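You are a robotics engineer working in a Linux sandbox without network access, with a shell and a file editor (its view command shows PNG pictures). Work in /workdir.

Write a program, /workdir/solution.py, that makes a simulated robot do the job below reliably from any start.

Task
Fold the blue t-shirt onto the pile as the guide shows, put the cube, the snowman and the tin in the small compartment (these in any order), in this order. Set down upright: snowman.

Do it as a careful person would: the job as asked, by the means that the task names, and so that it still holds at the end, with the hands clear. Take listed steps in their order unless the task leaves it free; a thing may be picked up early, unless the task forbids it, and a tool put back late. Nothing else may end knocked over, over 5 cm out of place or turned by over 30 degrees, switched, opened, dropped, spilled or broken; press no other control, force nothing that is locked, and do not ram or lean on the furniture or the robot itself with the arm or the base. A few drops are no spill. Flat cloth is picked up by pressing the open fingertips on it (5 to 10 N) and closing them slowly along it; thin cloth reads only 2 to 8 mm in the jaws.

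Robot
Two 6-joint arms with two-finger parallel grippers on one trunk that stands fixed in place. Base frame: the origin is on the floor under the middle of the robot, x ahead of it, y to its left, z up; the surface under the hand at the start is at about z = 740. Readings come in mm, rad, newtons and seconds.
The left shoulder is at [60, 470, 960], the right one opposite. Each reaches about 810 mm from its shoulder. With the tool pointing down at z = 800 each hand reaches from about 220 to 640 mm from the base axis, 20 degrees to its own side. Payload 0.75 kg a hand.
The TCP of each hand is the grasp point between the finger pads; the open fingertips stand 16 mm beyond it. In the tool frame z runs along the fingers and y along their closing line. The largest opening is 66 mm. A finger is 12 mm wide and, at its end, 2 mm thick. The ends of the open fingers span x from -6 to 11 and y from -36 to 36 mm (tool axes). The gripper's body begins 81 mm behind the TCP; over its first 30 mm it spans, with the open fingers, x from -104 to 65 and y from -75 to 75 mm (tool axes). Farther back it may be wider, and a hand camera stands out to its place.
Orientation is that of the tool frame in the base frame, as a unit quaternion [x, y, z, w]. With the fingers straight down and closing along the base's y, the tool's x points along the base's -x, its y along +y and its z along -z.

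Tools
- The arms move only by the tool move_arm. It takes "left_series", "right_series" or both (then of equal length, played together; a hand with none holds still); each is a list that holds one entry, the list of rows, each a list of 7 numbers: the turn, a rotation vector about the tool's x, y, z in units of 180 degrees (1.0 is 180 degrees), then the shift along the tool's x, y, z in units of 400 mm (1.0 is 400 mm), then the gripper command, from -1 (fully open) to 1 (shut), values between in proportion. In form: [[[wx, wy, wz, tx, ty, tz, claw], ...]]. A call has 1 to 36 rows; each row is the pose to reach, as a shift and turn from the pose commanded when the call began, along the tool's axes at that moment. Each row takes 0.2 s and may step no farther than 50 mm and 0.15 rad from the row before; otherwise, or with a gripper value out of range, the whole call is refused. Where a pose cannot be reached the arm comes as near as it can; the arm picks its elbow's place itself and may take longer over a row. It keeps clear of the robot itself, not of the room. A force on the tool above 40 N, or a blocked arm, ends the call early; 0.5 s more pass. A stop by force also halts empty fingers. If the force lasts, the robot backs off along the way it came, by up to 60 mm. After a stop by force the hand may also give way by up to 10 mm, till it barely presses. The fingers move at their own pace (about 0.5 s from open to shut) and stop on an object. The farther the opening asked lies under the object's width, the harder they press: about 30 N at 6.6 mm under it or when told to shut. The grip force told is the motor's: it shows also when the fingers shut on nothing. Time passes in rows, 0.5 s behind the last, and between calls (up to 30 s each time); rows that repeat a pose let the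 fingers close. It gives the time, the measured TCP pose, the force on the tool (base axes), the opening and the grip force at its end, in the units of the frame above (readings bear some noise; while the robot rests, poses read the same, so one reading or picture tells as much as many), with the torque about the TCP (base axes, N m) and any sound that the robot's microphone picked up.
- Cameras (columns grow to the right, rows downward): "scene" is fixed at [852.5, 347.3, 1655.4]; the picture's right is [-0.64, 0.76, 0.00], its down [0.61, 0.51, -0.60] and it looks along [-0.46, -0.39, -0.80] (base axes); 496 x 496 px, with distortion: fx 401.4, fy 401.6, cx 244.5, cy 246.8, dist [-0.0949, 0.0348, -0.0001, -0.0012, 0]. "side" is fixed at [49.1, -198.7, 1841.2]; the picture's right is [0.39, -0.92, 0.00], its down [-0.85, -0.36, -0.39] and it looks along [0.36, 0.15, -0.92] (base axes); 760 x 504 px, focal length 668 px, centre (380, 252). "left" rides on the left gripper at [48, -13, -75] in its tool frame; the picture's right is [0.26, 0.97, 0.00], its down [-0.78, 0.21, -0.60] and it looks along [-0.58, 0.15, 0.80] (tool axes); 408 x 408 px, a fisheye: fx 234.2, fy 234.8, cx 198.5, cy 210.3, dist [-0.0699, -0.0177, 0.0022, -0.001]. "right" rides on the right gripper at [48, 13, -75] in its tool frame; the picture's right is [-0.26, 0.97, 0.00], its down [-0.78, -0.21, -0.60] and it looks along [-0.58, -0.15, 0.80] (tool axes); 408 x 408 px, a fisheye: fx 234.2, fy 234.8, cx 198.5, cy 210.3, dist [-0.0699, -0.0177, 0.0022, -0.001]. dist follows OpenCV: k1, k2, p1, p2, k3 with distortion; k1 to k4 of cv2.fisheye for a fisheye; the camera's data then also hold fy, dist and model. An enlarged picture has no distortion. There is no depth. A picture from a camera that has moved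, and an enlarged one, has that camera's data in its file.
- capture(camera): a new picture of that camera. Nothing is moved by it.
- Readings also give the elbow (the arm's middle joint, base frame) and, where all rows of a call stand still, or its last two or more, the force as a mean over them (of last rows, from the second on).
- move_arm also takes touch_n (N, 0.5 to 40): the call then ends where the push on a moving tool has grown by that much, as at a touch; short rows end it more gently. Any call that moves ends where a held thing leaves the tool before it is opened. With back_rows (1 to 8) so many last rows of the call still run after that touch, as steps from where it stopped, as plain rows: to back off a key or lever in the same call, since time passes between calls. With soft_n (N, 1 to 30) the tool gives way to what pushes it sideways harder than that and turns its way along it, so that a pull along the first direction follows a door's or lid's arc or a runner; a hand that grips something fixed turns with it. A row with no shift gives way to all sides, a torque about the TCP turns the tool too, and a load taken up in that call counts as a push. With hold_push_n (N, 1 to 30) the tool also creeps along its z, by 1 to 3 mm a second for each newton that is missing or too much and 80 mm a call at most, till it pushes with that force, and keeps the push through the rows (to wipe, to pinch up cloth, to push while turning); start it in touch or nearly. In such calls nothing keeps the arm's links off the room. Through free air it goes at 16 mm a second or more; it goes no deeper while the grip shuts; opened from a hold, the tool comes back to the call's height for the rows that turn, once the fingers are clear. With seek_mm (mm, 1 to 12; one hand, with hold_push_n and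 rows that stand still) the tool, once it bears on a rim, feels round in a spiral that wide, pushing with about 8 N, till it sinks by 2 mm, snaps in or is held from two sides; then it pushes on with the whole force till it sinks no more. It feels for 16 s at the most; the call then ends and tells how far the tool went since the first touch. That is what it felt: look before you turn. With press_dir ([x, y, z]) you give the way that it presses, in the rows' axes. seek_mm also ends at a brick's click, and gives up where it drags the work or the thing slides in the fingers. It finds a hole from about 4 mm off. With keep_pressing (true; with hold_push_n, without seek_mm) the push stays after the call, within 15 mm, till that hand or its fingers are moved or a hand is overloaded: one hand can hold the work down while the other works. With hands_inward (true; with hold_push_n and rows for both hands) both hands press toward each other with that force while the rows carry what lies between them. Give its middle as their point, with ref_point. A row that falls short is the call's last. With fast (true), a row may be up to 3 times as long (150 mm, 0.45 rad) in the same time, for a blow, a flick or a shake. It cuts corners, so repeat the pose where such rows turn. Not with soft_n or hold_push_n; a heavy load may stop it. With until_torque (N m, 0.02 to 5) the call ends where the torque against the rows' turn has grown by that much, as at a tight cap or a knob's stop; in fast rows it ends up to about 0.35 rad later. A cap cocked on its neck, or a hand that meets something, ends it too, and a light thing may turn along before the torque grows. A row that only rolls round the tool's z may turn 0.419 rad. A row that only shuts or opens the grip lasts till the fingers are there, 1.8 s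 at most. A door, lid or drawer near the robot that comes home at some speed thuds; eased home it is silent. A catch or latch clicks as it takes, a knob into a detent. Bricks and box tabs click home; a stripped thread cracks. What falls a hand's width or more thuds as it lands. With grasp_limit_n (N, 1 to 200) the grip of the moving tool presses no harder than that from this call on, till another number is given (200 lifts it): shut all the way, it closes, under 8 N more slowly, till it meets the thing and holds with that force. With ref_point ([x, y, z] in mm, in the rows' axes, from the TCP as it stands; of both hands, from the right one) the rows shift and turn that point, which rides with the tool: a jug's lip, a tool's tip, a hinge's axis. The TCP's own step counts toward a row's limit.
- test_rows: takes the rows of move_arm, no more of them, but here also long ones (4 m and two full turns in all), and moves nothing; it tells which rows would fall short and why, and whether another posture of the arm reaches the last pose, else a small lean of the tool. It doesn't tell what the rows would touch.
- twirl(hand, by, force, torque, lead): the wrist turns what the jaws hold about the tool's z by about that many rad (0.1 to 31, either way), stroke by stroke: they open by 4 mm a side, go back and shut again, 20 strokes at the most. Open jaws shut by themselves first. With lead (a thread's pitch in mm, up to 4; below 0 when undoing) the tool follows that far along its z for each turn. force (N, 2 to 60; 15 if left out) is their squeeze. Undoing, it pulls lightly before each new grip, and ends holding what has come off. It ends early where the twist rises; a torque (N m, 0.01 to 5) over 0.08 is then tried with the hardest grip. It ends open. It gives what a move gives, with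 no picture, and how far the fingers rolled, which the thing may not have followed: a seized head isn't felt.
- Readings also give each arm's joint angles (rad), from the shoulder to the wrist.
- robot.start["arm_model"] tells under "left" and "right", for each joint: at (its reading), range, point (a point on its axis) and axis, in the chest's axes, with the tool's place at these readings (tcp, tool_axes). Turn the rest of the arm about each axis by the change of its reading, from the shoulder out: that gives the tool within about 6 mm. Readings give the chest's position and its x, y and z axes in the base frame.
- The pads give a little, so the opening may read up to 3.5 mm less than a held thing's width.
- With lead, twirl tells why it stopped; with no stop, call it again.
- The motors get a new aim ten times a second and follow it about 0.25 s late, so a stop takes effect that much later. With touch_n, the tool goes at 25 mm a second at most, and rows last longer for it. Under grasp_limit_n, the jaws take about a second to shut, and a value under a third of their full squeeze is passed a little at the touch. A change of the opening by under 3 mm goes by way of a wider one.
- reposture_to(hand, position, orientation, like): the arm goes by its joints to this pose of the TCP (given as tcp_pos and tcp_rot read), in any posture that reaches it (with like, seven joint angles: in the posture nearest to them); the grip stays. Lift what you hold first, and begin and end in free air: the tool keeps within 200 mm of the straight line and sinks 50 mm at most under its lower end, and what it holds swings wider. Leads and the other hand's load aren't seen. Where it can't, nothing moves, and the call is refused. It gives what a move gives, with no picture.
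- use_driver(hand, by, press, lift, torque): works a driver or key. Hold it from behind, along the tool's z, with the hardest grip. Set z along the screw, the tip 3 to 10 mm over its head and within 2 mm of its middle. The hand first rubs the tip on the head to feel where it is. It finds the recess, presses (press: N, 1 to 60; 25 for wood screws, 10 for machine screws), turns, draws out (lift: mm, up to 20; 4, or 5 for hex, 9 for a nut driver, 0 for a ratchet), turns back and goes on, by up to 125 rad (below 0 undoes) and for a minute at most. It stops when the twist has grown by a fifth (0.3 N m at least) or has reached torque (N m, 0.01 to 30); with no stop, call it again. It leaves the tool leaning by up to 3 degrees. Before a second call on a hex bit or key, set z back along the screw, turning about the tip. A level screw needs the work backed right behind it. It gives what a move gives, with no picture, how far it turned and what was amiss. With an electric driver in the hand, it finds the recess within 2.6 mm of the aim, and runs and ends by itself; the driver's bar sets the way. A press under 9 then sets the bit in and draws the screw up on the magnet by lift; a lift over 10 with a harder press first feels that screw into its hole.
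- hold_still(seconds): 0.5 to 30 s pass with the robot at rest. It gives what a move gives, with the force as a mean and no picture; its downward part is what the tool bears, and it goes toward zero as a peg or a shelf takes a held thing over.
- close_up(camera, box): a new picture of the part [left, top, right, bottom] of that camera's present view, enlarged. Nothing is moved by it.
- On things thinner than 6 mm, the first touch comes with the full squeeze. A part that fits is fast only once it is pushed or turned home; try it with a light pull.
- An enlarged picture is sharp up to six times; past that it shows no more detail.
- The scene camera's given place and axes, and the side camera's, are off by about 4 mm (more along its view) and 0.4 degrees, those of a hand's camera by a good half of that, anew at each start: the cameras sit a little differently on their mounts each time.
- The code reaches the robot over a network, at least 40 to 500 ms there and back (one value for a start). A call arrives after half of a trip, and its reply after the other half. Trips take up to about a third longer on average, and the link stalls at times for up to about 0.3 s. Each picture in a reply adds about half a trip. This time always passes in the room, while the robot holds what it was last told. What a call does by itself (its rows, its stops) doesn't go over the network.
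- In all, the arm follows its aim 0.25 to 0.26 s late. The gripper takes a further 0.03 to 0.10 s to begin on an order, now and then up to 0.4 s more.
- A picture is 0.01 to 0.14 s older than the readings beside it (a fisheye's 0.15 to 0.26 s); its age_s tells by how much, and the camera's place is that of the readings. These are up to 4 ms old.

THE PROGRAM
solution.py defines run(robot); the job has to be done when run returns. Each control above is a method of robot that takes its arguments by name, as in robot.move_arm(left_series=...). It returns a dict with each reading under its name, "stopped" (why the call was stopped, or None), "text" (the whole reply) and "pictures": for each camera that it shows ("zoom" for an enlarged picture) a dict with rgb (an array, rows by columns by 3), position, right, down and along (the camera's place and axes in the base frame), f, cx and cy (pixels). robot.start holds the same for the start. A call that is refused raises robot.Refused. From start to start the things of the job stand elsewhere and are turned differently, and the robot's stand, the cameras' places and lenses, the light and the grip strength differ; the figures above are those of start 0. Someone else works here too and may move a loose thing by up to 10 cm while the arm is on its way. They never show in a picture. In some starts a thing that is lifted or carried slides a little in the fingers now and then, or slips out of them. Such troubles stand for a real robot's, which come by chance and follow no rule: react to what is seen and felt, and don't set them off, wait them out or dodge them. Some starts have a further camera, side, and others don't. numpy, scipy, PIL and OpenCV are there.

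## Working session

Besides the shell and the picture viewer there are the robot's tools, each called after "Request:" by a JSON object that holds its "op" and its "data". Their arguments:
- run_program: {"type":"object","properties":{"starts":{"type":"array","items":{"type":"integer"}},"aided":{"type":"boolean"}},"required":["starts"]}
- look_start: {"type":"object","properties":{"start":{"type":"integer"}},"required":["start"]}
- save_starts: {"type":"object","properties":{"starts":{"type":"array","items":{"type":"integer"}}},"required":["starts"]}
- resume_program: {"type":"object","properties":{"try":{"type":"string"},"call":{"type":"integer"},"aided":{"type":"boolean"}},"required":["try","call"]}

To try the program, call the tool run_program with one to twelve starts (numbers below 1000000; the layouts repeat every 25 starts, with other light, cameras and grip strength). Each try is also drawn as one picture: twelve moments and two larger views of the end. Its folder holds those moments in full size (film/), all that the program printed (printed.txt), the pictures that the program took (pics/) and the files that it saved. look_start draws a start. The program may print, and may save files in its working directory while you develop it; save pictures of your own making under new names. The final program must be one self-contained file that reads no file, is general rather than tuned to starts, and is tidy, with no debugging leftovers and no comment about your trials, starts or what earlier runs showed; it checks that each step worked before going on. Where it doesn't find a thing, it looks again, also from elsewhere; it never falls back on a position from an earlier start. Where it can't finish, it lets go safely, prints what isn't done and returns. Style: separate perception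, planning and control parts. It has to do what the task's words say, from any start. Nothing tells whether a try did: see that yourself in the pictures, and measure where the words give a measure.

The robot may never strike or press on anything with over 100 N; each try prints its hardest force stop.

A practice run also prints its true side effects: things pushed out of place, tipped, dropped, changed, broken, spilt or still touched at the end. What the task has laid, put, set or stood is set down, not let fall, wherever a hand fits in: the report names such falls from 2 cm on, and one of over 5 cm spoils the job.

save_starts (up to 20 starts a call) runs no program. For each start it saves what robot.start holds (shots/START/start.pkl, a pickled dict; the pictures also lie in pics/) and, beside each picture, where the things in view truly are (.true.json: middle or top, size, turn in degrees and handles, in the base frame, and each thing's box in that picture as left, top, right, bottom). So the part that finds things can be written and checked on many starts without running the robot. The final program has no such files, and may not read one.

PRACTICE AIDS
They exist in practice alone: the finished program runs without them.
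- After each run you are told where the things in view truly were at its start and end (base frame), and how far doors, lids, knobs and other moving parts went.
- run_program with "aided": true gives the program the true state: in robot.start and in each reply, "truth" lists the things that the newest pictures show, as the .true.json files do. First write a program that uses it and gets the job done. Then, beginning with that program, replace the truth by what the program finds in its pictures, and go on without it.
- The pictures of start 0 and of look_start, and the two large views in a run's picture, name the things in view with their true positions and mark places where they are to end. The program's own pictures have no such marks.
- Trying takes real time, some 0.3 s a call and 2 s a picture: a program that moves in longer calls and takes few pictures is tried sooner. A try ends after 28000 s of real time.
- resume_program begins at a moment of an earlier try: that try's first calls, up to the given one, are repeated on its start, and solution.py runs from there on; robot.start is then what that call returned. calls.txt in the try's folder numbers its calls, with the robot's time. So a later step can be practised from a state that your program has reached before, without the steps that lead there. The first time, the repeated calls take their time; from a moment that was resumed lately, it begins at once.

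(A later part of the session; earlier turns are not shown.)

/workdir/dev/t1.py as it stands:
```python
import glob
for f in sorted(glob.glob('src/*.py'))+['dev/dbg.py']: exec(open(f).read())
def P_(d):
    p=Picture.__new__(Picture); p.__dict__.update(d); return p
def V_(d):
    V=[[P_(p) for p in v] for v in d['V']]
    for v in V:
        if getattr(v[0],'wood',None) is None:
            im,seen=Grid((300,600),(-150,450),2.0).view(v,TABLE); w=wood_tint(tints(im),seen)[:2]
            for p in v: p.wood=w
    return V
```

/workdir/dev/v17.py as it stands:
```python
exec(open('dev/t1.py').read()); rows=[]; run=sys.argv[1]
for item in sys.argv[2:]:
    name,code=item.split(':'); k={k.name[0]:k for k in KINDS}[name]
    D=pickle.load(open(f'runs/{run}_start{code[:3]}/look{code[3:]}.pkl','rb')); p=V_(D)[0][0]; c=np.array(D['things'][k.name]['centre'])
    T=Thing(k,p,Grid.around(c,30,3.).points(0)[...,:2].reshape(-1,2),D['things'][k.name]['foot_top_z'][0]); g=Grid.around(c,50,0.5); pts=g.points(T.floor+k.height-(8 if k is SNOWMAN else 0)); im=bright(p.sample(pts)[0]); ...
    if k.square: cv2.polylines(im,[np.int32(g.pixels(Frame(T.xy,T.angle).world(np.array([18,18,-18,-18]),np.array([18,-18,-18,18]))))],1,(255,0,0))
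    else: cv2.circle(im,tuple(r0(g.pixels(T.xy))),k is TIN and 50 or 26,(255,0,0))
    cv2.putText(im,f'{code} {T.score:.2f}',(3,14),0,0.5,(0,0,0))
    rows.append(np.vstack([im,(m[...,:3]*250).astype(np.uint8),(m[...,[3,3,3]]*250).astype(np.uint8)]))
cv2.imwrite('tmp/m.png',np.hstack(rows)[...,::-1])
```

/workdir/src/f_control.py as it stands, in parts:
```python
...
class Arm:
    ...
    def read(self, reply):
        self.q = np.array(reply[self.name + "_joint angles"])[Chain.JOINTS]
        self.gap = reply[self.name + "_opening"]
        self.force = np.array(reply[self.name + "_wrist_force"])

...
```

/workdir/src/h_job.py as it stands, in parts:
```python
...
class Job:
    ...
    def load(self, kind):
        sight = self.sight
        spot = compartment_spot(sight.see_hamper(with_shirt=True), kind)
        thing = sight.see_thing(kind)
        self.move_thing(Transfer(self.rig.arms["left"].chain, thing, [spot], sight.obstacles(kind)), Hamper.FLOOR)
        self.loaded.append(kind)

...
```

Request:
{"op": "run_program", "data": {"starts": [100,101,102,104,107,108,110,111,112,116,118,123], "aided": true}}

```text
start 100: the program ran to its end; ended at 917 s after 675 calls; force stops 0; side effects: none; picture: runs/017_start100/film.png
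truly, at the start (base frame, mm): blue baby t-shirt middle [438.0, 39.0, 760.0], its own corners (two of the hem, then the upper outer ends) [[389.0, 40.0, 741.0], [419.0, 50.0, 742.0], [369.0, 41.0, 743.0], [488.0, 2.0, 741.0]], the middle of its top edge [416.0, 105.0, 742.0], 28% lying open; cube middle [342.0, 300.0, 758.0], turned 49.0 degrees; small compartment top [565.0, -412.0, 744.0], turned -108.0 degrees; snowman middle [516.0, 292.0, 771.0], turned -76.0 degrees; tin middle [523.0, 126.0, 752.0], turned 71.0 degrees; folded teal baby t-shirt middle [409.0, -367.0, 774.0], turned -106.0 degrees; folded red baby t-shirt middle [417.0, -374.0, 754.0], turned -109.0 degrees
truly, at the end (base frame, mm): blue baby t-shirt middle [469.0, 192.0, 757.0], its own corners (two of the hem, then the upper outer ends) [[496.0, 180.0, 741.0], [513.0, 232.0, 744.0], [371.0, 241.0, 743.0], [460.0, 89.0, 751.0]], the middle of its top edge [497.0, 129.0, 773.0], 33% lying open; cube middle [342.0, 300.0, 758.0], turned 49.0 degrees; small compartment top [562.0, -452.0, 744.0], turned -108.0 degrees; snowman middle [516.0, 292.0, 771.0], turned -76.0 degrees; tin middle [321.0, 418.0, 752.0], turned 60.0 degrees; folded teal baby t-shirt middle [406.0, -407.0, 774.0], turned -107.0 degrees; folded red baby t-shirt middle [415.0, -413.0, 754.0], turned -110.0 degrees; brown gift hamper middle [453.0, -417.0, 752.0], turned -108.0 degrees; folding guide middle [718.0, 18.0, 873.0], turned -76.0 degrees

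start 101: the program ran to its end; ended at 782 s after 573 calls; force stops 0; side effects: none; picture: runs/017_start101/film.png
truly, at the start (base frame, mm): blue baby t-shirt middle [435.0, -105.0, 760.0], its own corners (two of the hem, then the upper outer ends) [[400.0, -70.0, 741.0], [429.0, -84.0, 742.0], [386.0, -56.0, 743.0], [447.0, -166.0, 741.0]], the middle of its top edge [464.0, -41.0, 742.0], 29% lying open; cube middle [404.0, 295.0, 758.0], turned 91.0 degrees; small compartment top [601.0, -447.0, 744.0], turned -116.0 degrees; snowman middle [294.0, 238.0, 771.0], turned -119.0 degrees; tin middle [444.0, 97.0, 752.0], turned 144.0 degrees; folded teal baby t-shirt middle [453.0, -381.0, 774.0], turned -114.0 degrees; folded red baby t-shirt middle [461.0, -384.0, 754.0], turned -117.0 degrees; brown gift hamper middle [499.0, -397.0, 752.0], turned -116.0 degrees
truly, at the end (base frame, mm): blue baby t-shirt middle [487.0, 171.0, 758.0], its own corners (two of the hem, then the upper outer ends) [[514.0, 87.0, 744.0], [513.0, 249.0, 742.0], [308.0, 214.0, 751.0], [532.0, 49.0, 743.0]], the middle of its top edge [515.0, 221.0, 784.0], 33% lying open; cube middle [404.0, 295.0, 758.0], turned 91.0 degrees; small compartment top [598.0, -483.0, 744.0], turned -116.0 degrees; snowman middle [327.0, 393.0, 771.0], turned -90.0 degrees; tin middle [543.0, 390.0, 752.0], turned 179.0 degrees

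start 102: the program ran to its end; ended at 761 s after 542 calls; force stops 0; side effects: none; picture: runs/017_start102/film.png
truly, at the start (base frame, mm): blue baby t-shirt middle [510.0, -116.0, 760.0], its own corners (two of the hem, then the upper outer ends) [[462.0, -107.0, 741.0], [494.0, -102.0, 742.0], [442.0, -103.0, 743.0], [554.0, -160.0, 741.0]], the middle of its top edge [499.0, -47.0, 742.0], 28% lying open; cube middle [433.0, 159.0, 758.0], turned 166.0 degrees; small compartment top [606.0, -390.0, 744.0], turned -88.0 degrees; snowman middle [462.0, 319.0, 771.0], turned 121.0 degrees; tin middle [561.0, 71.0, 752.0], turned 70.0 degrees; folded teal baby t-shirt middle [444.0, -402.0, 774.0], turned -86.0 degrees; folded red baby t-shirt middle [453.0, -396.0, 754.0], turned -89.0 degrees; brown gift hamper middle [492.0, -395.0, 752.0], turned -88.0 degrees
truly, at the end (base frame, mm): blue baby t-shirt middle [511.0, 172.0, 756.0], its own corners (two of the hem, then the upper outer ends) [[545.0, 96.0, 742.0], [542.0, 266.0, 742.0], [340.0, 212.0, 742.0], [552.0, 62.0, 750.0]], the middle of its top edge [528.0, 221.0, 784.0], 32% lying open; cube middle [424.0, 421.0, 758.0], turned 171.0 degrees; small compartment top [606.0, -390.0, 744.0], turned -88.0 degrees; snowman middle [462.0, 319.0, 771.0], turned 121.0 degrees; tin middle [577.0, 390.0, 752.0], turned 106.0 degrees

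start 104: the program ran to its end; ended at 718 s after 553 calls; force stops 1, the hardest at 40 N; side effects: none; picture: runs/017_start104/film.png
truly, at the start (base frame, mm): blue baby t-shirt middle [531.0, -68.0, 760.0], its own corners (two of the hem, then the upper outer ends) [[494.0, -35.0, 741.0], [524.0, -48.0, 742.0], [480.0, -21.0, 743.0], [545.0, -129.0, 741.0]], the middle of its top edge [557.0, -4.0, 742.0], 28% lying open; cube middle [463.0, 178.0, 758.0], turned -109.0 degrees; small compartment top [596.0, -360.0, 744.0], turned -82.0 degrees; snowman middle [352.0, 106.0, 771.0], turned -91.0 degrees; tin middle [580.0, 320.0, 752.0], turned -5.0 degrees
truly, at the end (base frame, mm): blue baby t-shirt middle [493.0, 207.0, 757.0], its own corners (two of the hem, then the upper outer ends) [[539.0, 149.0, 743.0], [543.0, 286.0, 742.0], [363.0, 237.0, 741.0], [555.0, 76.0, 748.0]], the middle of its top edge [541.0, 265.0, 760.0], 38% lying open; cube middle [506.0, 397.0, 758.0], turned -100.0 degrees; small compartment top [596.0, -360.0, 744.0], turned -82.0 degrees; snowman middle [384.0, 394.0, 771.0], turned -60.0 degrees; tin middle [580.0, 320.0, 752.0], turned -5.0 degrees; folding guide middle [826.0, -199.0, 873.0], turned -75.0 degrees

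start 107: the program ran to its end; ended at 1386 s after 908 calls; force stops 0; side effects: none; picture: runs/017_start107/film.png
truly, at the start (base frame, mm): blue baby t-shirt middle [577.0, -95.0, 760.0], its own corners (two of the hem, then the upper outer ends) [[539.0, -64.0, 741.0], [569.0, -75.0, 742.0], [524.0, -50.0, 743.0], [594.0, -155.0, 741.0]], the middle of its top edge [601.0, -30.0, 742.0], 28% lying open; cube middle [657.0, 213.0, 758.0], turned 25.0 degrees; small compartment top [617.0, -369.0, 744.0], turned -70.0 degrees; snowman middle [512.0, 175.0, 771.0], turned -138.0 degrees; tin middle [431.0, 134.0, 752.0], turned 32.0 degrees; folded teal baby t-shirt middle [467.0, -430.0, 774.0], turned -68.0 degrees; folded red baby t-shirt middle [473.0, -418.0, 754.0], turned -71.0 degrees; brown gift hamper middle [510.0, -408.0, 752.0], turned -70.0 degrees
truly, at the end (base frame, mm): blue baby t-shirt middle [577.0, -95.0, 760.0], its own corners (two of the hem, then the upper outer ends) [[539.0, -64.0, 741.0], [569.0, -75.0, 742.0], [524.0, -50.0, 743.0], [594.0, -155.0, 741.0]], the middle of its top edge [601.0, -30.0, 742.0], 28% lying open; cube middle [657.0, 213.0, 758.0], turned 25.0 degrees; small compartment top [617.0, -369.0, 744.0], turned -70.0 degrees; snowman middle [524.0, 394.0, 771.0], turned -118.0 degrees; tin middle [408.0, 394.0, 752.0], turned 67.0 degrees; folded teal baby t-shirt middle [467.0, -430.0, 774.0], turned -68.0 degrees; folded red baby t-shirt middle [473.0, -418.0, 754.0], turned -71.0 degrees; brown gift hamper middle [510.0, -408.0, 752.0], turned -70.0 degrees

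start 108: the program ran to its end; ended at 738 s after 544 calls; force stops 0; side effects: none; picture: runs/017_start108/film.png
truly, at the start (base frame, mm): blue baby t-shirt middle [637.0, -142.0, 760.0], its own corners (two of the hem, then the upper outer ends) [[592.0, -122.0, 741.0], [623.0, -125.0, 742.0], [573.0, -114.0, 743.0], [669.0, -195.0, 741.0]], the middle of its top edge [641.0, -73.0, 742.0], 28% lying open; cube middle [547.0, 265.0, 758.0], turned 72.0 degrees; small compartment top [657.0, -464.0, 744.0], turned -86.0 degrees; snowman middle [501.0, 137.0, 771.0], turned -139.0 degrees; tin middle [619.0, 44.0, 752.0], turned 60.0 degrees
truly, at the end (base frame, mm): blue baby t-shirt middle [516.0, 204.0, 756.0], its own corners (two of the hem, then the upper outer ends) [[570.0, 106.0, 742.0], [619.0, 267.0, 757.0], [394.0, 264.0, 753.0], [529.0, 133.0, 741.0]], the middle of its top edge [485.0, 155.0, 751.0], 39% lying open; cube middle [537.0, 394.0, 758.0], turned 81.0 degrees; small compartment top [657.0, -464.0, 744.0], turned -86.0 degrees; snowman middle [447.0, 455.0, 771.0], turned -112.0 degrees; tin middle [597.0, 485.0, 752.0], turned 47.0 degrees

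start 110: the program ran to its end; ended at 810 s after 599 calls; force stops 2, the hardest at 40 N; side effects: none; picture: runs/017_start110/film.png
truly, at the start (base frame, mm): blue baby t-shirt middle [427.0, -124.0, 760.0], its own corners (two of the hem, then the upper outer ends) [[386.0, -97.0, 741.0], [417.0, -105.0, 742.0], [370.0, -86.0, 743.0], [450.0, -182.0, 741.0]], the middle of its top edge [444.0, -57.0, 742.0], 28% lying open; cube middle [530.0, 238.0, 758.0], turned 173.0 degrees; small compartment top [573.0, -389.0, 744.0], turned -94.0 degrees; snowman middle [594.0, 25.0, 771.0], turned -3.0 degrees; tin middle [321.0, 318.0, 752.0], turned -135.0 degrees; folded teal baby t-shirt middle [411.0, -383.0, 774.0], turned -93.0 degrees; folded red baby t-shirt middle [419.0, -383.0, 754.0], turned -95.0 degrees; brown gift hamper middle [459.0, -381.0, 752.0], turned -94.0 degrees
truly, at the end (base frame, mm): blue baby t-shirt middle [490.0, 177.0, 757.0], its own corners (two of the hem, then the upper outer ends) [[528.0, 91.0, 741.0], [568.0, 272.0, 742.0], [308.0, 211.0, 741.0], [538.0, 57.0, 741.0]], the middle of its top edge [503.0, 226.0, 776.0], 35% lying open; cube middle [481.0, 392.0, 758.0], turned 169.0 degrees; small compartment top [573.0, -389.0, 744.0], turned -94.0 degrees; snowman middle [604.0, 424.0, 771.0], turned -6.0 degrees; tin middle [321.0, 318.0, 752.0], turned -135.0 degrees; folding guide middle [792.0, -119.0, 873.0], turned -76.0 degrees; folded teal baby t-shirt middle [411.0, -383.0, 774.0], turned -93.0 degrees; brown gift hamper middle [459.0, -381.0, 752.0], turned -94.0 degrees; folded red baby t-shirt middle [419.0, -383.0, 754.0], turned -95.0 degrees

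start 111: the program ran to its end; ended at 980 s after 642 calls; force stops 0; side effects: gt box was pushed out of place; picture: runs/017_start111/film.png
truly, at the start (base frame, mm): blue baby t-shirt middle [391.0, -52.0, 760.0], its own corners (two of the hem, then the upper outer ends) [[342.0, -50.0, 741.0], [373.0, -41.0, 742.0], [322.0, -49.0, 743.0], [441.0, -90.0, 741.0]], the middle of its top edge [370.0, 14.0, 742.0], 28% lying open; cube middle [342.0, 268.0, 758.0], turned -87.0 degrees; small compartment top [624.0, -281.0, 744.0], turned -86.0 degrees; snowman middle [344.0, 182.0, 771.0], turned -175.0 degrees; tin middle [524.0, 141.0, 752.0], turned 18.0 degrees; folded teal baby t-shirt middle [462.0, -298.0, 774.0], turned -84.0 degrees; folded red baby t-shirt middle [472.0, -291.0, 754.0], turned -87.0 degrees; brown gift hamper middle [510.0, -289.0, 752.0], turned -86.0 degrees; folding guide middle [721.0, 68.0, 873.0], turned -90.0 degrees
truly, at the end (base frame, mm): blue baby t-shirt middle [475.0, 202.0, 757.0], its own corners (two of the hem, then the upper outer ends) [[595.0, 226.0, 742.0], [526.0, 253.0, 746.0], [354.0, 240.0, 741.0], [463.0, 90.0, 749.0]], the middle of its top edge [516.0, 168.0, 781.0], 34% lying open; cube middle [357.0, 395.0, 758.0], turned -106.0 degrees; small compartment top [618.0, -389.0, 744.0], turned -87.0 degrees; snowman middle [483.0, 393.0, 771.0], turned -141.0 degrees; tin middle [606.0, 421.0, 752.0], turned 42.0 degrees; folding guide middle [721.0, 68.0, 873.0], turned -90.0 degrees

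start 112: the program ran to its end; ended at 1113 s after 748 calls; force stops 0; side effects: none; picture: runs/017_start112/film.png
truly, at the start (base frame, mm): blue baby t-shirt middle [576.0, -44.0, 760.0], its own corners (two of the hem, then the upper outer ends) [[536.0, -14.0, 741.0], [567.0, -24.0, 742.0], [520.0, -2.0, 743.0], [595.0, -103.0, 741.0]], the middle of its top edge [596.0, 23.0, 742.0], 28% lying open; cube middle [621.0, 335.0, 758.0], turned -12.0 degrees; small compartment top [659.0, -415.0, 744.0], turned -102.0 degrees; snowman middle [479.0, 160.0, 771.0], turned -13.0 degrees; tin middle [457.0, 302.0, 752.0], turned -6.0 degrees; folded teal baby t-shirt middle [499.0, -385.0, 774.0], turned -101.0 degrees; folded red baby t-shirt middle [507.0, -391.0, 754.0], turned -104.0 degrees; brown gift hamper middle [547.0, -391.0, 752.0], turned -102.0 degrees
truly, at the end (base frame, mm): blue baby t-shirt middle [543.0, 171.0, 757.0], its own corners (two of the hem, then the upper outer ends) [[564.0, 85.0, 742.0], [622.0, 219.0, 764.0], [366.0, 205.0, 751.0], [615.0, 25.0, 748.0]], the middle of its top edge [573.0, 209.0, 773.0], 34% lying open; cube middle [621.0, 335.0, 758.0], turned -12.0 degrees; small compartment top [659.0, -415.0, 744.0], turned -102.0 degrees; snowman middle [512.0, 389.0, 771.0], turned 6.0 degrees; tin middle [457.0, 302.0, 752.0], turned -6.0 degrees; folding guide middle [853.0, -147.0, 873.0], turned -91.0 degrees; folded teal baby t-shirt middle [499.0, -385.0, 774.0], turned -101.0 degrees; folded red baby t-shirt middle [507.0, -391.0, 754.0], turned -104.0 degrees; brown gift hamper middle [547.0, -391.0, 752.0], turned -102.0 degrees

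start 116: the program ran to its end; ended at 847 s after 583 calls; force stops 0; side effects: none; picture: runs/017_start116/film.png
truly, at the start (base frame, mm): blue baby t-shirt middle [493.0, -101.0, 760.0], its own corners (two of the hem, then the upper outer ends) [[447.0, -83.0, 741.0], [479.0, -84.0, 742.0], [429.0, -75.0, 743.0], [527.0, -152.0, 741.0]], the middle of its top edge [495.0, -31.0, 742.0], 28% lying open; cube middle [282.0, 168.0, 758.0], turned -54.0 degrees; small compartment top [583.0, -357.0, 744.0], turned -80.0 degrees; snowman middle [314.0, 95.0, 771.0], turned 157.0 degrees; tin middle [318.0, -21.0, 752.0], turned 170.0 degrees; folded teal baby t-shirt middle [424.0, -391.0, 774.0], turned -79.0 degrees; folded red baby t-shirt middle [433.0, -379.0, 754.0], turned -81.0 degrees; brown gift hamper middle [471.0, -377.0, 752.0], turned -80.0 degrees
truly, at the end (base frame, mm): blue baby t-shirt middle [483.0, 183.0, 756.0], its own corners (two of the hem, then the upper outer ends) [[545.0, 118.0, 742.0], [564.0, 202.0, 768.0], [305.0, 221.0, 744.0], [502.0, 66.0, 743.0]], the middle of its top edge [499.0, 221.0, 766.0], 33% lying open; cube middle [330.0, 397.0, 758.0], turned -16.0 degrees; small compartment top [583.0, -357.0, 744.0], turned -80.0 degrees; snowman middle [458.0, 396.0, 771.0], turned -153.0 degrees; tin middle [572.0, 424.0, 752.0], turned -136.0 degrees

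start 118: the program ran to its end; ended at 939 s after 651 calls; force stops 0; side effects: none; picture: runs/017_start118/film.png
truly, at the start (base frame, mm): blue baby t-shirt middle [415.0, -122.0, 760.0], its own corners (two of the hem, then the upper outer ends) [[369.0, -104.0, 741.0], [401.0, -105.0, 742.0], [351.0, -96.0, 743.0], [450.0, -173.0, 741.0]], the middle of its top edge [417.0, -52.0, 742.0], 28% lying open; cube middle [301.0, -15.0, 758.0], turned -137.0 degrees; small compartment top [553.0, -501.0, 744.0], turned -112.0 degrees; snowman middle [425.0, 164.0, 771.0], turned -175.0 degrees; tin middle [493.0, 85.0, 752.0], turned -63.0 degrees; folded teal baby t-shirt middle [400.0, -446.0, 774.0], turned -110.0 degrees; folded red baby t-shirt middle [408.0, -451.0, 754.0], turned -113.0 degrees; brown gift hamper middle [447.0, -459.0, 752.0], turned -112.0 degrees; folding guide middle [783.0, -121.0, 873.0], turned -99.0 degrees
truly, at the end (base frame, mm): blue baby t-shirt middle [491.0, 188.0, 760.0], its own corners (two of the hem, then the upper outer ends) [[505.0, 298.0, 745.0], [327.0, 203.0, 759.0], [572.0, 186.0, 787.0], [442.0, 115.0, 745.0]], the middle of its top edge [557.0, 144.0, 742.0], 33% lying open; cube middle [330.0, 447.0, 758.0], turned -94.0 degrees; small compartment top [553.0, -501.0, 744.0], turned -112.0 degrees; snowman middle [422.0, 385.0, 771.0], turned -142.0 degrees; tin middle [548.0, 383.0, 752.0], turned -27.0 degrees

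start 123: the program ran to its end; ended at 793 s after 591 calls; force stops 0; side effects: none; picture: runs/017_start123/film.png
truly, at the start (base frame, mm): blue baby t-shirt middle [462.0, -92.0, 760.0], its own corners (two of the hem, then the upper outer ends) [[414.0, -82.0, 741.0], [446.0, -78.0, 742.0], [394.0, -78.0, 743.0], [506.0, -136.0, 741.0]], the middle of its top edge [452.0, -23.0, 742.0], 28% lying open; cube middle [621.0, 66.0, 758.0], turned 58.0 degrees; small compartment top [619.0, -376.0, 744.0], turned -87.0 degrees; snowman middle [470.0, 228.0, 771.0], turned -61.0 degrees; tin middle [542.0, 105.0, 752.0], turned 13.0 degrees; folded teal baby t-shirt middle [458.0, -391.0, 774.0], turned -85.0 degrees; folded red baby t-shirt middle [468.0, -385.0, 754.0], turned -88.0 degrees; brown gift hamper middle [506.0, -383.0, 752.0], turned -87.0 degrees
truly, at the end (base frame, mm): blue baby t-shirt middle [495.0, 198.0, 759.0], its own corners (two of the hem, then the upper outer ends) [[458.0, 144.0, 743.0], [553.0, 272.0, 742.0], [345.0, 218.0, 749.0], [556.0, 117.0, 741.0]], the middle of its top edge [506.0, 245.0, 782.0], 29% lying open; cube middle [612.0, 516.0, 758.0], turned 50.0 degrees; small compartment top [619.0, -376.0, 744.0], turned -87.0 degrees; snowman middle [462.0, 394.0, 771.0], turned -42.0 degrees; tin middle [582.0, 394.0, 752.0], turned 49.0 degrees
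```

```bash
cd /workdir; for s in 100 101 102 104 107 108 110 111 112 116 118 123; do echo "== $s"; grep -E "!!|Error|Trouble" runs/017_start$s/log.txt | cut -c1-150 | sort | uniq -c | sort -rn | head -5; done; grep -E "lay_by|trailing|pinch|!!|hem|free" runs/017_start101/log.txt | head -24 | cut -c1-200
```

```text
== 100
      8 !! park: Trouble('the snowman is not in sight')
      2 !! play: Halted('right hand out of reach, approached as far as the arm can: row 2 (row 2: joint 2 at its end (1 is at the shoulder); short by 8.0 mm a
      1 <run_path>.Trouble: the snowman is not in sight
      1 !! play: Halted('right hand out of reach, approached as far as the arm can: row 3 (row 3: joint 2 at its end (1 is at the shoulder); short by 15.0 mm 
      1 !! play: Halted('right hand out of reach, approached as far as the arm can: row 2 (row 2: joint 2 at its end (1 is at the shoulder); short by 9.0 mm a
== 101
      4 !! play: Halted('right hand out of reach, approached as far as the arm can: row 2 (row 2: joint 2 at its end (1 is at the shoulder); short by 16.0 mm 
      3 !! play: Halted('right hand out of reach, approached as far as the arm can: row 2 (row 2: joint 2 at its end (1 is at the shoulder); short by 6.0 mm a
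      3 !! fold: Trouble('the t-shirt does not come to lie flat')
      2 !! play: Halted('right hand out of reach, approached as far as the arm can: row 3 (row 3: joint 2 at its end (1 is at the shoulder); short by 9.0 mm a
      2 !! play: Halted('right hand out of reach, approached as far as the arm can: row 2 (row 2: joint 2 at its end (1 is at the shoulder); short by 9.0 mm a
== 102
      4 !! play: Halted('right hand out of reach, approached as far as the arm can: row 1 (row 1: joint 2 at its end (1 is at the shoulder); short by 8.0 mm a
      3 !! play: Halted('right hand out of reach, approached as far as the arm can: row 3 (row 3: joint 2 at its end (1 is at the shoulder); short by 9.0 mm a
      3 !! play: Halted('right hand out of reach, approached as far as the arm can: row 3 (row 3: joint 2 at its end (1 is at the shoulder); short by 16.0 mm 
      3 !! play: Halted('right hand out of reach, approached as far as the arm can: row 2 (row 2: joint 2 at its end (1 is at the shoulder); short by 8.0 mm a
      3 !! play: Halted('right hand out of reach, approached as far as the arm can: row 2 (row 2: joint 2 at its end (1 is at the shoulder); short by 7.0 mm a
== 104
      6 !! play: Halted('right hand out of reach, approached as far as the arm can: row 2 (row 2: joint 2 at its end (1 is at the shoulder); short by 4.0 mm a
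      3 !! fold: Trouble('the t-shirt does not come to lie flat')
      2 !! play: Halted('right hand out of reach, approached as far as the arm can: row 3 (row 3: joint 2 at its end (1 is at the shoulder); short by 9.0 mm a
      2 !! play: Halted('right hand out of reach, approached as far as the arm can: row 3 (row 3: joint 2 at its end (1 is at the shoulder); short by 8.0 mm a
      2 !! play: Halted('right hand out of reach, approached as far as the arm can: row 3 (row 3: joint 2 at its end (1 is at the shoulder); short by 7.0 mm a
== 107
     11 !! park: Trouble('the snowman is not in sight')
      1 <run_path>.Trouble: the snowman is not in sight
      1 !! park: Trouble('the snowman does not stand where it was set down')
      1     raise Trouble(f"the {missing[0].name} is not in sight")
== 108
      5 !! play: Halted('right hand out of reach, approached as far as the arm can: row 1 (row 1: joint 2 at its end (1 is at the shoulder); short by 9.0 mm a
      5 !! play: Halted('right hand out of reach, approached as far as the arm can: row 1 (row 1: joint 2 at its end (1 is at the shoulder); short by 10.0 mm 
      4 !! play: Halted('right hand out of reach, approached as far as the arm can: row 3 (row 3: joint 2 at its end (1 is at the shoulder); short by 8.0 mm a
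      4 !! play: Halted('right hand out of reach, approached as far as the arm can: row 2 (row 2: joint 2 at its end (1 is at the shoulder); short by 9.0 mm a
      3 !! fold: Trouble('the t-shirt does not come to lie flat')
== 110
      3 !! play: Halted('right hand out of reach, approached as far as the arm can: row 2 (row 2: joint 2 at its end (1 is at the shoulder); short by 4.0 mm a
      3 !! fold: Trouble('the t-shirt does not come to lie flat')
      2 !! play: Halted('right hand out of reach, approached as far as the arm can: row 3 (row 3: joint 2 at its end (1 is at the shoulder); short by 6.0 mm a
      2 !! play: Halted('right hand out of reach, approached as far as the arm can: row 2 (row 2: joint 2 at its end (1 is at the shoulder); short by 3.0 mm a
      2 !! play: Halted('right hand out of reach, approached as far as the arm can: row 1 (row 1: joint 2 at its end (1 is at the shoulder); short by 13.0 mm 
== 111
      7 !! play: Halted('right hand out of reach, approached as far as the arm can: row 2 (row 2: joint 2 at its end (1 is at the shoulder); short by 7.0 mm a
      5 !! play: Halted('right hand out of reach, approached as far as the arm can: row 2 (row 2: joint 2 at its end (1 is at the shoulder); short by 6.0 mm a
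      3 !! fold: Trouble('the t-shirt does not come to lie flat')
      2 !! play: Halted('right hand out of reach, approached as far as the arm can: row 4 (row 4: joint 2 at its end (1 is at the shoulder); short by 4.0 mm a
      2 !! play: Halted('right hand out of reach, approached as far as the arm can: row 2 (row 2: joint 2 at its end (1 is at the shoulder); short by 5.0 mm a
== 112
      4 !! play: Halted('right hand out of reach, approached as far as the arm can: row 2 (row 2: joint 2 at its end (1 is at the shoulder); short by 7.0 mm a
      3 !! play: Halted('right hand out of reach, approached as far as the arm can: row 2 (row 2: joint 2 at its end (1 is at the shoulder); short by 4.0 mm a
      3 !! park: Trouble('the cube is not in sight')
      3 !! fold: Trouble('the t-shirt does not come to lie flat')
      2 !! play: Halted('right hand out of reach, approached as far as the arm can: row 3 (row 3: joint 2 at its end (1 is at the shoulder); short by 8.0 mm a
== 116
      3 !! play: Halted('right hand out of reach, approached as far as the arm can: row 2 (row 2: joint 2 at its end (1 is at the shoulder); short by 26.0 mm 
      3 !! play: Halted('right hand out of reach, approached as far as the arm can: row 2 (row 2: joint 2 at its end (1 is at the shoulder); short by 18.0 mm 
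      3 !! play: Halted('right hand out of reach, approached as far as the arm can: row 1 (row 1: joint 2 at its end (1 is at the shoulder); short by 6.0 mm a
      3 !! play: Halted('right hand out of reach, approached as far as the arm can: row 1 (row 1: joint 2 at its end (1 is at the shoulder); short by 5.0 mm a
      3 !! fold: Trouble('the t-shirt does not come to lie flat')
== 118
      6 !! play: Halted('right hand out of reach, approached as far as the arm can: row 2 (row 2: joint 2 at its end (1 is at the shoulder); short by 5.0 mm a
      4 !! play: Halted('right hand out of reach, approached as far as the arm can: row 2 (row 2: joint 2 at its end (1 is at the shoulder); short by 6.0 mm a
      3 !! play: Halted('right hand out of reach, approached as far as the arm can: row 2 (row 2: joint 2 at its end (1 is at the shoulder); short by 9.0 mm a
      3 !! play: Halted('right hand out of reach, approached as far as the arm can: row 1 (row 1: joint 2 at its end (1 is at the shoulder); short by 9.0 mm a
      3 !! fold: Trouble('the t-shirt does not come to lie flat')
== 123
      6 !! play: Halted('right hand out of reach, approached as far as the arm can: row 2 (row 2: joint 2 at its end (1 is at the shoulder); short by 7.0 mm a
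      5 !! play: Halted('right hand out of reach, approached as far as the arm can: row 2 (row 2: joint 2 at its end (1 is at the shoulder); short by 8.0 mm a
      5 !! play: Halted('right hand out of reach, approached as far as the arm can: row 1 (row 1: joint 2 at its end (1 is at the shoulder); short by 10.0 mm 
      3 !! fold: Trouble('the t-shirt does not come to lie flat')
      2 !! play: Halted('right hand out of reach, approached as far as the arm can: row 2 (row 2: joint 2 at its end (1 is at the shoulder); short by 6.0 mm a
[87 t=104.6 real=150] top0 look3 area=25570 hem=[[400, -70, 741], [429, -84, 742]] sl=[[386, -56, 743], [447, -166, 741]] neck=[464, -41, 742] open=0.29 top=795.0
[173 t=227.5 real=310] top1 look23 area=25601 hem=[[400, -70, 741], [429, -84, 742]] sl=[[386, -56, 743], [447, -166, 741]] neck=[464, -41, 742] open=0.29 top=795.0
[173 t=227.5 real=310] lay_by_sleeves
[177 t=243.1 real=369] pinch yaw62/lean0 | r aim=[431, -205, 742] d=[-1.1, -2.6, -1.4] rot=[-0.5, 0.3, 0.2] F=[-1, 0, 10] gap=3.6 q=[35, 39, 92, 0, 52, -26]
trailing [412, -5] False
trailing [411, -4] False
trailing [414, -6] False
trailing [411, -4] False
[207 t=317.0 real=542] pinch yaw-88/lean10 | l aim=[411, -17, 743] d=[1.3, 3.5, -3.9] rot=[0.3, 0.1, -0.2] F=[-2, 4, 6] gap=3.3 q=[53, 62, 47, 2, 65, -41]
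[228 t=341.1 real=678] top2 look28 area=30760 hem=[[514, 87, 744], [513, 249, 742]] sl=[[308, 214, 751], [532, 49, 743]] neck=[515, 221, 784] open=0.33 top=791.0
[228 t=341.1 real=678] lay_by_sleeves
!! play: Halted('right hand out of reach, approached as far as the arm can: row 3 (row 3: joint 2 at its end (1 is at the shoulder); short by 7.0 mm and 0.017 rad)')
[232 t=349.6 real=686] free_hands
[240 t=356.8 real=697] top3 look29 area=30436 hem=[[514, 87, 744], [513, 249, 742]] sl=[[308, 214, 751], [532, 49, 743]] neck=[515, 221, 784] open=0.33 top=791.0
[240 t=356.8 real=697] lay_by_sleeves
!! play: Halted('right hand out of reach, approached as far as the arm can: row 2 (row 2: joint 2 at its end (1 is at the shoulder); short by 6.0 mm and 0.017 rad)')
[244 t=365.7 real=706] free_hands
[252 t=371.9 real=716] top4 look30 area=30671 hem=[[514, 87, 744], [513, 249, 742]] sl=[[308, 214, 751], [532, 49, 743]] neck=[515, 221, 784] open=0.33 top=791.0
[252 t=371.9 real=716] lay_by_sleeves
!! play: Halted('right hand out of reach, approached as far as the arm can: row 2 (row 2: joint 2 at its end (1 is at the shoulder); short by 9.0 mm and 0.017 rad)')
[256 t=380.0 real=722] free_hands
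[264 t=386.4 real=736] top5 look31 area=30751 hem=[[514, 87, 744], [513, 249, 742]] sl=[[308, 214, 751], [532, 49, 743]] neck=[515, 221, 784] open=0.33 top=791.0
[264 t=386.4 real=736] lay_by_sleeves
!! play: Halted('right hand out of reach, approached as far as the arm can: row 2 (row 2: joint 2 at its end (1 is at the shoulder); short by 7.0 mm and 0.017 rad)')
```

```bash
cd /workdir; grep -E "snowman look|park|set$" runs/017_start107/log.txt | head -16 | cut -c1-120;  grep -E "snowman look|park|set$" runs/017_start100/log.txt | head -12 | cut -c1-120; grep -E "cube look|park" runs/017_start112/log.txt | head -24 | cut -c1-120; grep -h -B2 -A1 "force\|Halted('[^r]" runs/017_start{104,110}/log.txt | cut -c1-220 | head -20; grep -hE "^plan|^\[.*picked" runs/017_start*/log.txt | cut -c1-150 | head -60
```

```text
  snowman look5 r=240 [528, 171, 0] s=0.82 true=([512, 175, 771], -138.0, 0)
  snowman look6 r=240 [528, 171, 0] s=0.82 true=([512, 175, 771], -138.0, 0)
  snowman look7 r=45 [526, 172, 0] s=1.02 true=([512, 175, 771], -138.0, 0)
[121 t=167.5 real=233] park
[137 t=197.7 real=267] set
[140 t=200.1 real=271] park
  snowman look19 r=120 [528, 172, 0] s=0.90 true=([512, 175, 771], -138.0, 0)
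  snowman look21 r=120 [526, 171, 0] s=0.85 true=([512, 175, 771], -138.0, 0)
[156 t=227.5 real=303] set
!! park: Trouble('the snowman does not stand where it was set down')
[159 t=230.0 real=306] park
  snowman look24 r=240 [538, 393, 0] s=0.90 true=([524, 394, 771], -118.0, 0)
  snowman look34 r=240 [538, 392, 0] s=0.81 true=([524, 394, 771], -118.0, 0)
!! park: Trouble('the snowman is not in sight')
[223 t=325.0 real=446] park
  snowman look52 r=240 [538, 392, 0] s=0.79 true=([524, 394, 771], -118.0, 0)
  snowman look5 r=240 [526, 298, 0] s=0.95 true=([516, 292, 771], -76.0, 0)
  snowman look6 r=240 [526, 298, 0] s=0.95 true=([516, 292, 771], -76.0, 0)
  snowman look7 r=45 [524, 296, 0] s=0.96 true=([516, 292, 771], -76.0, 0)
[99 t=126.3 real=180] park
[102 t=128.4 real=183] park
  snowman look10 r=120 [523, 296, 0] s=0.86 true=([516, 292, 771], -76.0, 0)
[105 t=131.3 real=187] park
[121 t=160.3 real=225] set
[285 t=380.4 real=885] park
[289 t=386.8 real=891] park
[292 t=389.4 real=895] park
  snowman look30 r=120 [522, 298, 0] s=0.59 true=([516, 292, 771], -76.0, 0)
  cube look12 r=45 [617, 338, 77] s=0.67 true=([621, 335, 758], -12.0, 0)
[118 t=163.8 real=219] park
[121 t=167.1 real=223] park
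[140 t=198.0 real=257] park
!! park: Trouble('the cube is not in sight')
[183 t=261.9 real=350] park
!! park: Trouble('the cube is not in sight')
[229 t=331.9 real=451] park
  cube look51 r=45 [617, 338, 77] s=0.67 true=([621, 335, 758], -12.0, 0)
[417 t=644.9 real=989] park
[421 t=651.4 real=996] park
[424 t=654.5 real=999] park
  cube look74 r=45 [617, 338, 77] s=0.69 true=([621, 335, 758], -12.0, 0)
[559 t=843.6 real=1206] park
[563 t=850.0 real=1212] park
[566 t=853.1 real=1215] park
!! park: Trouble('the cube is not in sight')
[609 t=916.0 real=1287] park
  cube look105 r=45 [618, 338, 78] s=0.55 true=([621, 335, 758], -12.0, 0)
  cube look106 r=45 [618, 338, 77] s=0.71 true=([621, 335, 758], -12.0, 0)
[498 t=644.6 real=1002] top23 look58 area=34933 hem=[[539, 149, 743], [543, 286, 742]] sl=[[363, 237, 741], [555, 76, 748]] neck=[541, 265, 760] open=0.38 top=808.0
[498 t=644.6 real=1002] lay_by_sleeves
!! play: Halted('stopped in row 9 (right hand): the force on the tool passed its limit at 40 N (the readings are from after the stop); the commanded pose is now the measured one')
[503 t=655.2 real=1011] free_hands
--
[530 t=718.1 real=1137] top22 look62 area=32348 hem=[[528, 91, 741], [568, 272, 742]] sl=[[308, 211, 741], [538, 57, 741]] neck=[503, 226, 776] open=0.35 top=794.0
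[530 t=718.1 real=1137] lay_by_sleeves
!! play: Halted('stopped in row 7 (right hand): the force on the tool passed its limit at 40 N (the readings are from after the stop); the commanded pose is now the measured one')
[535 t=728.4 real=1145] free_hands
--
[592 t=793.0 real=1217] top27 look67 area=32159 hem=[[528, 91, 741], [568, 272, 742]] sl=[[308, 211, 741], [538, 57, 741]] neck=[503, 226, 776] open=0.35 top=794.0
[592 t=793.0 real=1217] lay_by_sleeves
!! play: Halted('stopped in row 10 (right hand): the force on the tool passed its limit at 40 N (the readings are from after the stop); the commanded pose is now the measured one')
[597 t=803.6 real=1226] free_hands
plan tin cost=22 lean=5 yaw=-0->-10 goal=[331, 421, 740]
[117 t=149.0 real=211] picked tin | l aim=[533, 129, 752] d=[0.9, -3.3, 0.1] rot=[-0.2, -0.3, 0.1] F=[-5, 4, 2] gap=48.2 q=[37, 58, 52, -3, 67, 40]
plan snowman cost=3 lean=0 yaw=-45->-16 goal=[331, 391, 740]
[120 t=151.9 real=213] picked snowman | l aim=[294, 240, 753] d=[-0.9, 1.0, -2.4] rot=[0.2, 0.2, 0.1] F=[1, 0, 3] gap=38.4 q=[46, 22, 124, -5, 36, -2]
plan tin cost=6 lean=0 yaw=-45->-9 goal=[541, 391, 740]
[149 t=192.6 real=264] picked tin | l aim=[444, 98, 752] d=[-1.4, 0.2, -3.8] rot=[0.0, -0.0, -0.2] F=[1, -1, 2] gap=48.3 q=[45, 52, 65, -5, 65, -3]
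plan cube cost=19 lean=0 yaw=-13->-8 goal=[421, 421, 740]
[121 t=153.2 real=202] picked cube | l aim=[428, 160, 755] d=[-0.9, 0.6, -2.0] rot=[-0.1, 0.1, 0.3] F=[3, -2, 4] gap=35.0 q=[41, 41, 85, -2, 54, 28]
plan tin cost=19 lean=20 yaw=-45->-9 goal=[571, 391, 740]
[140 t=184.7 real=237] picked tin | l aim=[558, 72, 752] d=[0.6, -1.1, 1.2] rot=[-0.4, 0.1, 0.2] F=[-7, 5, 2] gap=48.3 q=[39, 59, 51, 1, 49, -8]
plan snowman cost=6 lean=0 yaw=-45->-13 goal=[391, 391, 740]
[115 t=151.6 real=199] picked snowman | l aim=[354, 105, 753] d=[-0.1, 0.7, -1.8] rot=[0.2, -0.0, 0.3] F=[1, -2, 6] gap=38.0 q=[50, 40, 89, 0, 54, 8]
plan cube cost=5 lean=0 yaw=-21->-10 goal=[511, 391, 740]
[148 t=200.2 real=260] picked cube | l aim=[468, 174, 755] d=[-0.9, 0.4, -2.0] rot=[0.1, 0.1, 0.2] F=[0, 0, 3] gap=35.0 q=[35, 45, 78, 0, 60, 17]
plan tin cost=5 lean=0 yaw=-45->-12 goal=[421, 391, 740]
[133 t=187.1 real=255] picked tin | l aim=[444, 132, 752] d=[-0.6, 1.6, -3.4] rot=[0.3, 0.2, 0.1] F=[0, 1, 3] gap=48.3 q=[43, 45, 80, -1, 56, -4]
plan snowman cost=5 lean=0 yaw=-30->-9 goal=[541, 391, 740]
[152 t=218.6 real=293] picked snowman | l aim=[526, 171, 753] d=[-1.0, 0.9, -3.5] rot=[0.3, 0.3, 0.2] F=[3, -1, 2] gap=38.2 q=[34, 52, 64, -1, 64, 2]
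plan cube cost=3 lean=0 yaw=-18->-9 goal=[541, 391, 740]
[117 t=151.7 real=200] picked cube | l aim=[550, 263, 755] d=[0.1, 0.1, -0.6] rot=[0.0, -0.2, 0.2] F=[1, 0, 3] gap=34.8 q=[23, 50, 68, -1, 65, 5]
plan snowman cost=14 lean=0 yaw=-30->-3 goal=[451, 451, 740]
[136 t=180.5 real=233] picked snowman | l aim=[505, 135, 753] d=[-1.7, 0.2, -4.1] rot=[0.1, 0.3, 0.3] F=[1, -1, 2] gap=38.2 q=[37, 56, 57, 0, 70, 7]
plan tin cost=112 lean=45 yaw=-30->-44 goal=[601, 481, 740]
[155 t=212.8 real=272] picked tin | l aim=[626, 40, 754] d=[1.7, -2.4, 2.8] rot=[0.2, -0.5, -0.2] F=[-7, 7, 2] gap=48.0 q=[39, 63, 53, -20, 21, 25]
plan cube cost=4 lean=0 yaw=-8->-9 goal=[541, 391, 740]
plan cube cost=5 lean=0 yaw=-9->-11 goal=[481, 391, 740]
[145 t=182.3 real=257] picked cube | l aim=[482, 198, 755] d=[-1.2, -0.1, -1.1] rot=[0.3, 0.2, 0.0] F=[-1, 2, 3] gap=34.7 q=[33, 44, 79, -2, 56, 25]
plan snowman cost=38 lean=45 yaw=-45->-50 goal=[601, 421, 740]
[164 t=212.0 real=292] picked snowman | l aim=[598, 20, 755] d=[2.2, 1.9, -0.6] rot=[-0.3, 0.5, 0.8] F=[-6, 6, 2] gap=38.0 q=[39, 61, 59, 14, 16, -18]
plan cube cost=5 lean=0 yaw=4->-15 goal=[361, 391, 740]
[148 t=212.0 real=287] picked cube | l aim=[347, 266, 755] d=[-2.0, 0.8, -1.8] rot=[0.2, 0.5, 0.0] F=[-1, 1, 2] gap=34.7 q=[37, 23, 122, -2, 35, 35]
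plan snowman cost=5 lean=0 yaw=-45->-11 goal=[481, 391, 740]
[167 t=244.4 real=324] picked snowman | l aim=[349, 180, 753] d=[-2.5, 0.1, -1.6] rot=[-0.1, 0.3, -0.1] F=[0, 1, 3] gap=37.8 q=[47, 30, 108, -2, 41, -
plan tin cost=6 lean=0 yaw=-30->-5 goal=[601, 421, 740]
[186 t=277.7 real=365] picked tin | l aim=[527, 144, 752] d=[-3.1, 0.6, -4.5] rot=[0.3, 0.3, 0.1] F=[4, -4, 5] gap=47.4 q=[37, 56, 55, -3, 67, 1]
plan snowman cost=10 lean=0 yaw=-30->-10 goal=[511, 391, 740]
[133 t=185.8 real=243] picked snowman | l aim=[474, 162, 753] d=[-3.1, 1.7, -3.7] rot=[0.4, 0.5, 0.1] F=[-5, 4, 1] gap=38.1 q=[37, 47, 74, 0, 59, 8]
plan cube cost=5 lean=0 yaw=-54->-16 goal=[331, 391, 740]
[132 t=174.3 real=235] picked cube | l aim=[284, 162, 755] d=[-1.0, 2.5, -2.7] rot=[0.4, 0.1, 0.3] F=[1, -2, 3] gap=35.1 q=[51, 27, 115, 4, 41, 1]
plan snowman cost=7 lean=0 yaw=-60->-11 goal=[451, 391, 740]
[151 t=205.6 real=269] picked snowman | l aim=[316, 88, 753] d=[-0.3, 0.5, -1.0] rot=[0.2, -0.0, 0.4] F=[1, -2, 3] gap=38.4 q=[53, 37, 94, 4, 51, -2]
plan tin cost=10 lean=0 yaw=-60->-5 goal=[571, 421, 740]
[170 t=239.1 real=309] picked tin | l aim=[322, -28, 752] d=[-1.0, 1.7, -0.4] rot=[0.0, -0.1, 0.0] F=[0, 0, 4] gap=48.3 q=[60, 54, 59, 5, 69, 4]
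plan snowman cost=5 lean=0 yaw=-45->-12 goal=[421, 391, 740]
[115 t=152.3 real=206] picked snowman | l aim=[422, 170, 753] d=[-0.8, 0.8, -0.4] rot=[0.3, 0.1, -0.3] F=[0, 2, 2] gap=38.0 q=[39, 40, 88, 3, 53, -3]
plan cube cost=20 lean=0 yaw=-47->-4 goal=[331, 451, 740]
[154 t=208.2 real=275] picked cube | l aim=[298, -6, 755] d=[0.3, 0.7, -0.7] rot=[0.2, -0.2, 0.2] F=[-1, 2, 3] gap=34.7 q=[62, 50, 66, 3, 64, 19]
plan tin cost=6 lean=0 yaw=-45->-9 goal=[541, 391, 740]
[173 t=240.4 real=315] picked tin | l aim=[486, 93, 752] d=[-1.8, 2.9, -4.2] rot=[0.5, 0.2, -0.1] F=[-3, 4, 2] gap=47.4 q=[41, 59, 49, 3, 72, -1]
plan snowman cost=3 lean=0 yaw=-30->-11 goal=[451, 391, 740]
[122 t=148.3 real=206] picked snowman | l aim=[458, 224, 753] d=[-0.2, 0.0, -0.5] rot=[0.1, -0.0, 0.1] F=[1, -2, 4] gap=38.4 q=[31, 40, 88, -1, 51, 1]
plan tin cost=12 lean=10 yaw=-45->-9 goal=[571, 391, 740]
[141 t=175.4 real=237] picked tin | l aim=[530, 101, 752] d=[2.4, -1.4, 1.2] rot=[-0.2, -0.5, -0.2] F=[0, -1, 0] gap=48.3 q=[37, 58, 52, 0, 59, -9]
plan cube cost=41 lean=40 yaw=-32->-41 goal=[601, 511, 740]
[174 t=222.2 real=296] picked cube | l aim=[616, 59, 757] d=[0.7, -3.7, 4.2] rot=[-0.2, -0.6, -0.8] F=[-6, 4, 2] gap=35.0 q=[37, 61, 55, -8, 23, 9]
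```

```bash
cd /workdir; python3 dev/v17.py 017 s:107022 s:107023 s:107025 s:100030 s:100031 c:112012 c:112013 c:112022 2>&1 | tail -3; python3 - <<'E'
exec(open('dev/t1.py').read()); ims=[]
for s,k in ((107,22),(107,23),(100,30),(112,22)):
    D=pickle.load(open(f'runs/017_start{s}/look{k:03d}.pkl','rb')); print(D['look'],V_(D)[0][0].wood); ims.append(cv2.resize(V_(D)[0][0].rgb,(400,300)))
cv2.imwrite('tmp/m.png',np.vstack([cv2.imread('tmp/m.png'),np.hstack(ims)[...,::-1]]))
E
```

```text
<string>:38: RuntimeWarning: divide by zero encountered in scalar divide
<string>:38: RuntimeWarning: invalid value encountered in multiply
<string>:38: RuntimeWarning: invalid value encountered in cast
(array([541., 391.]), 70, 250, ('left',)) [0.15084887 0.22078276]
(array([541., 391.]), 160, 250, ('left',)) [0.15084887 0.22078276]
(array([523., 296.]), 160, 250, ('left',)) [0.13936067 0.20328736]
(array([ 664.5, -148.5]), 85, 250, ('left',)) [0.12526727 0.21977401]
```

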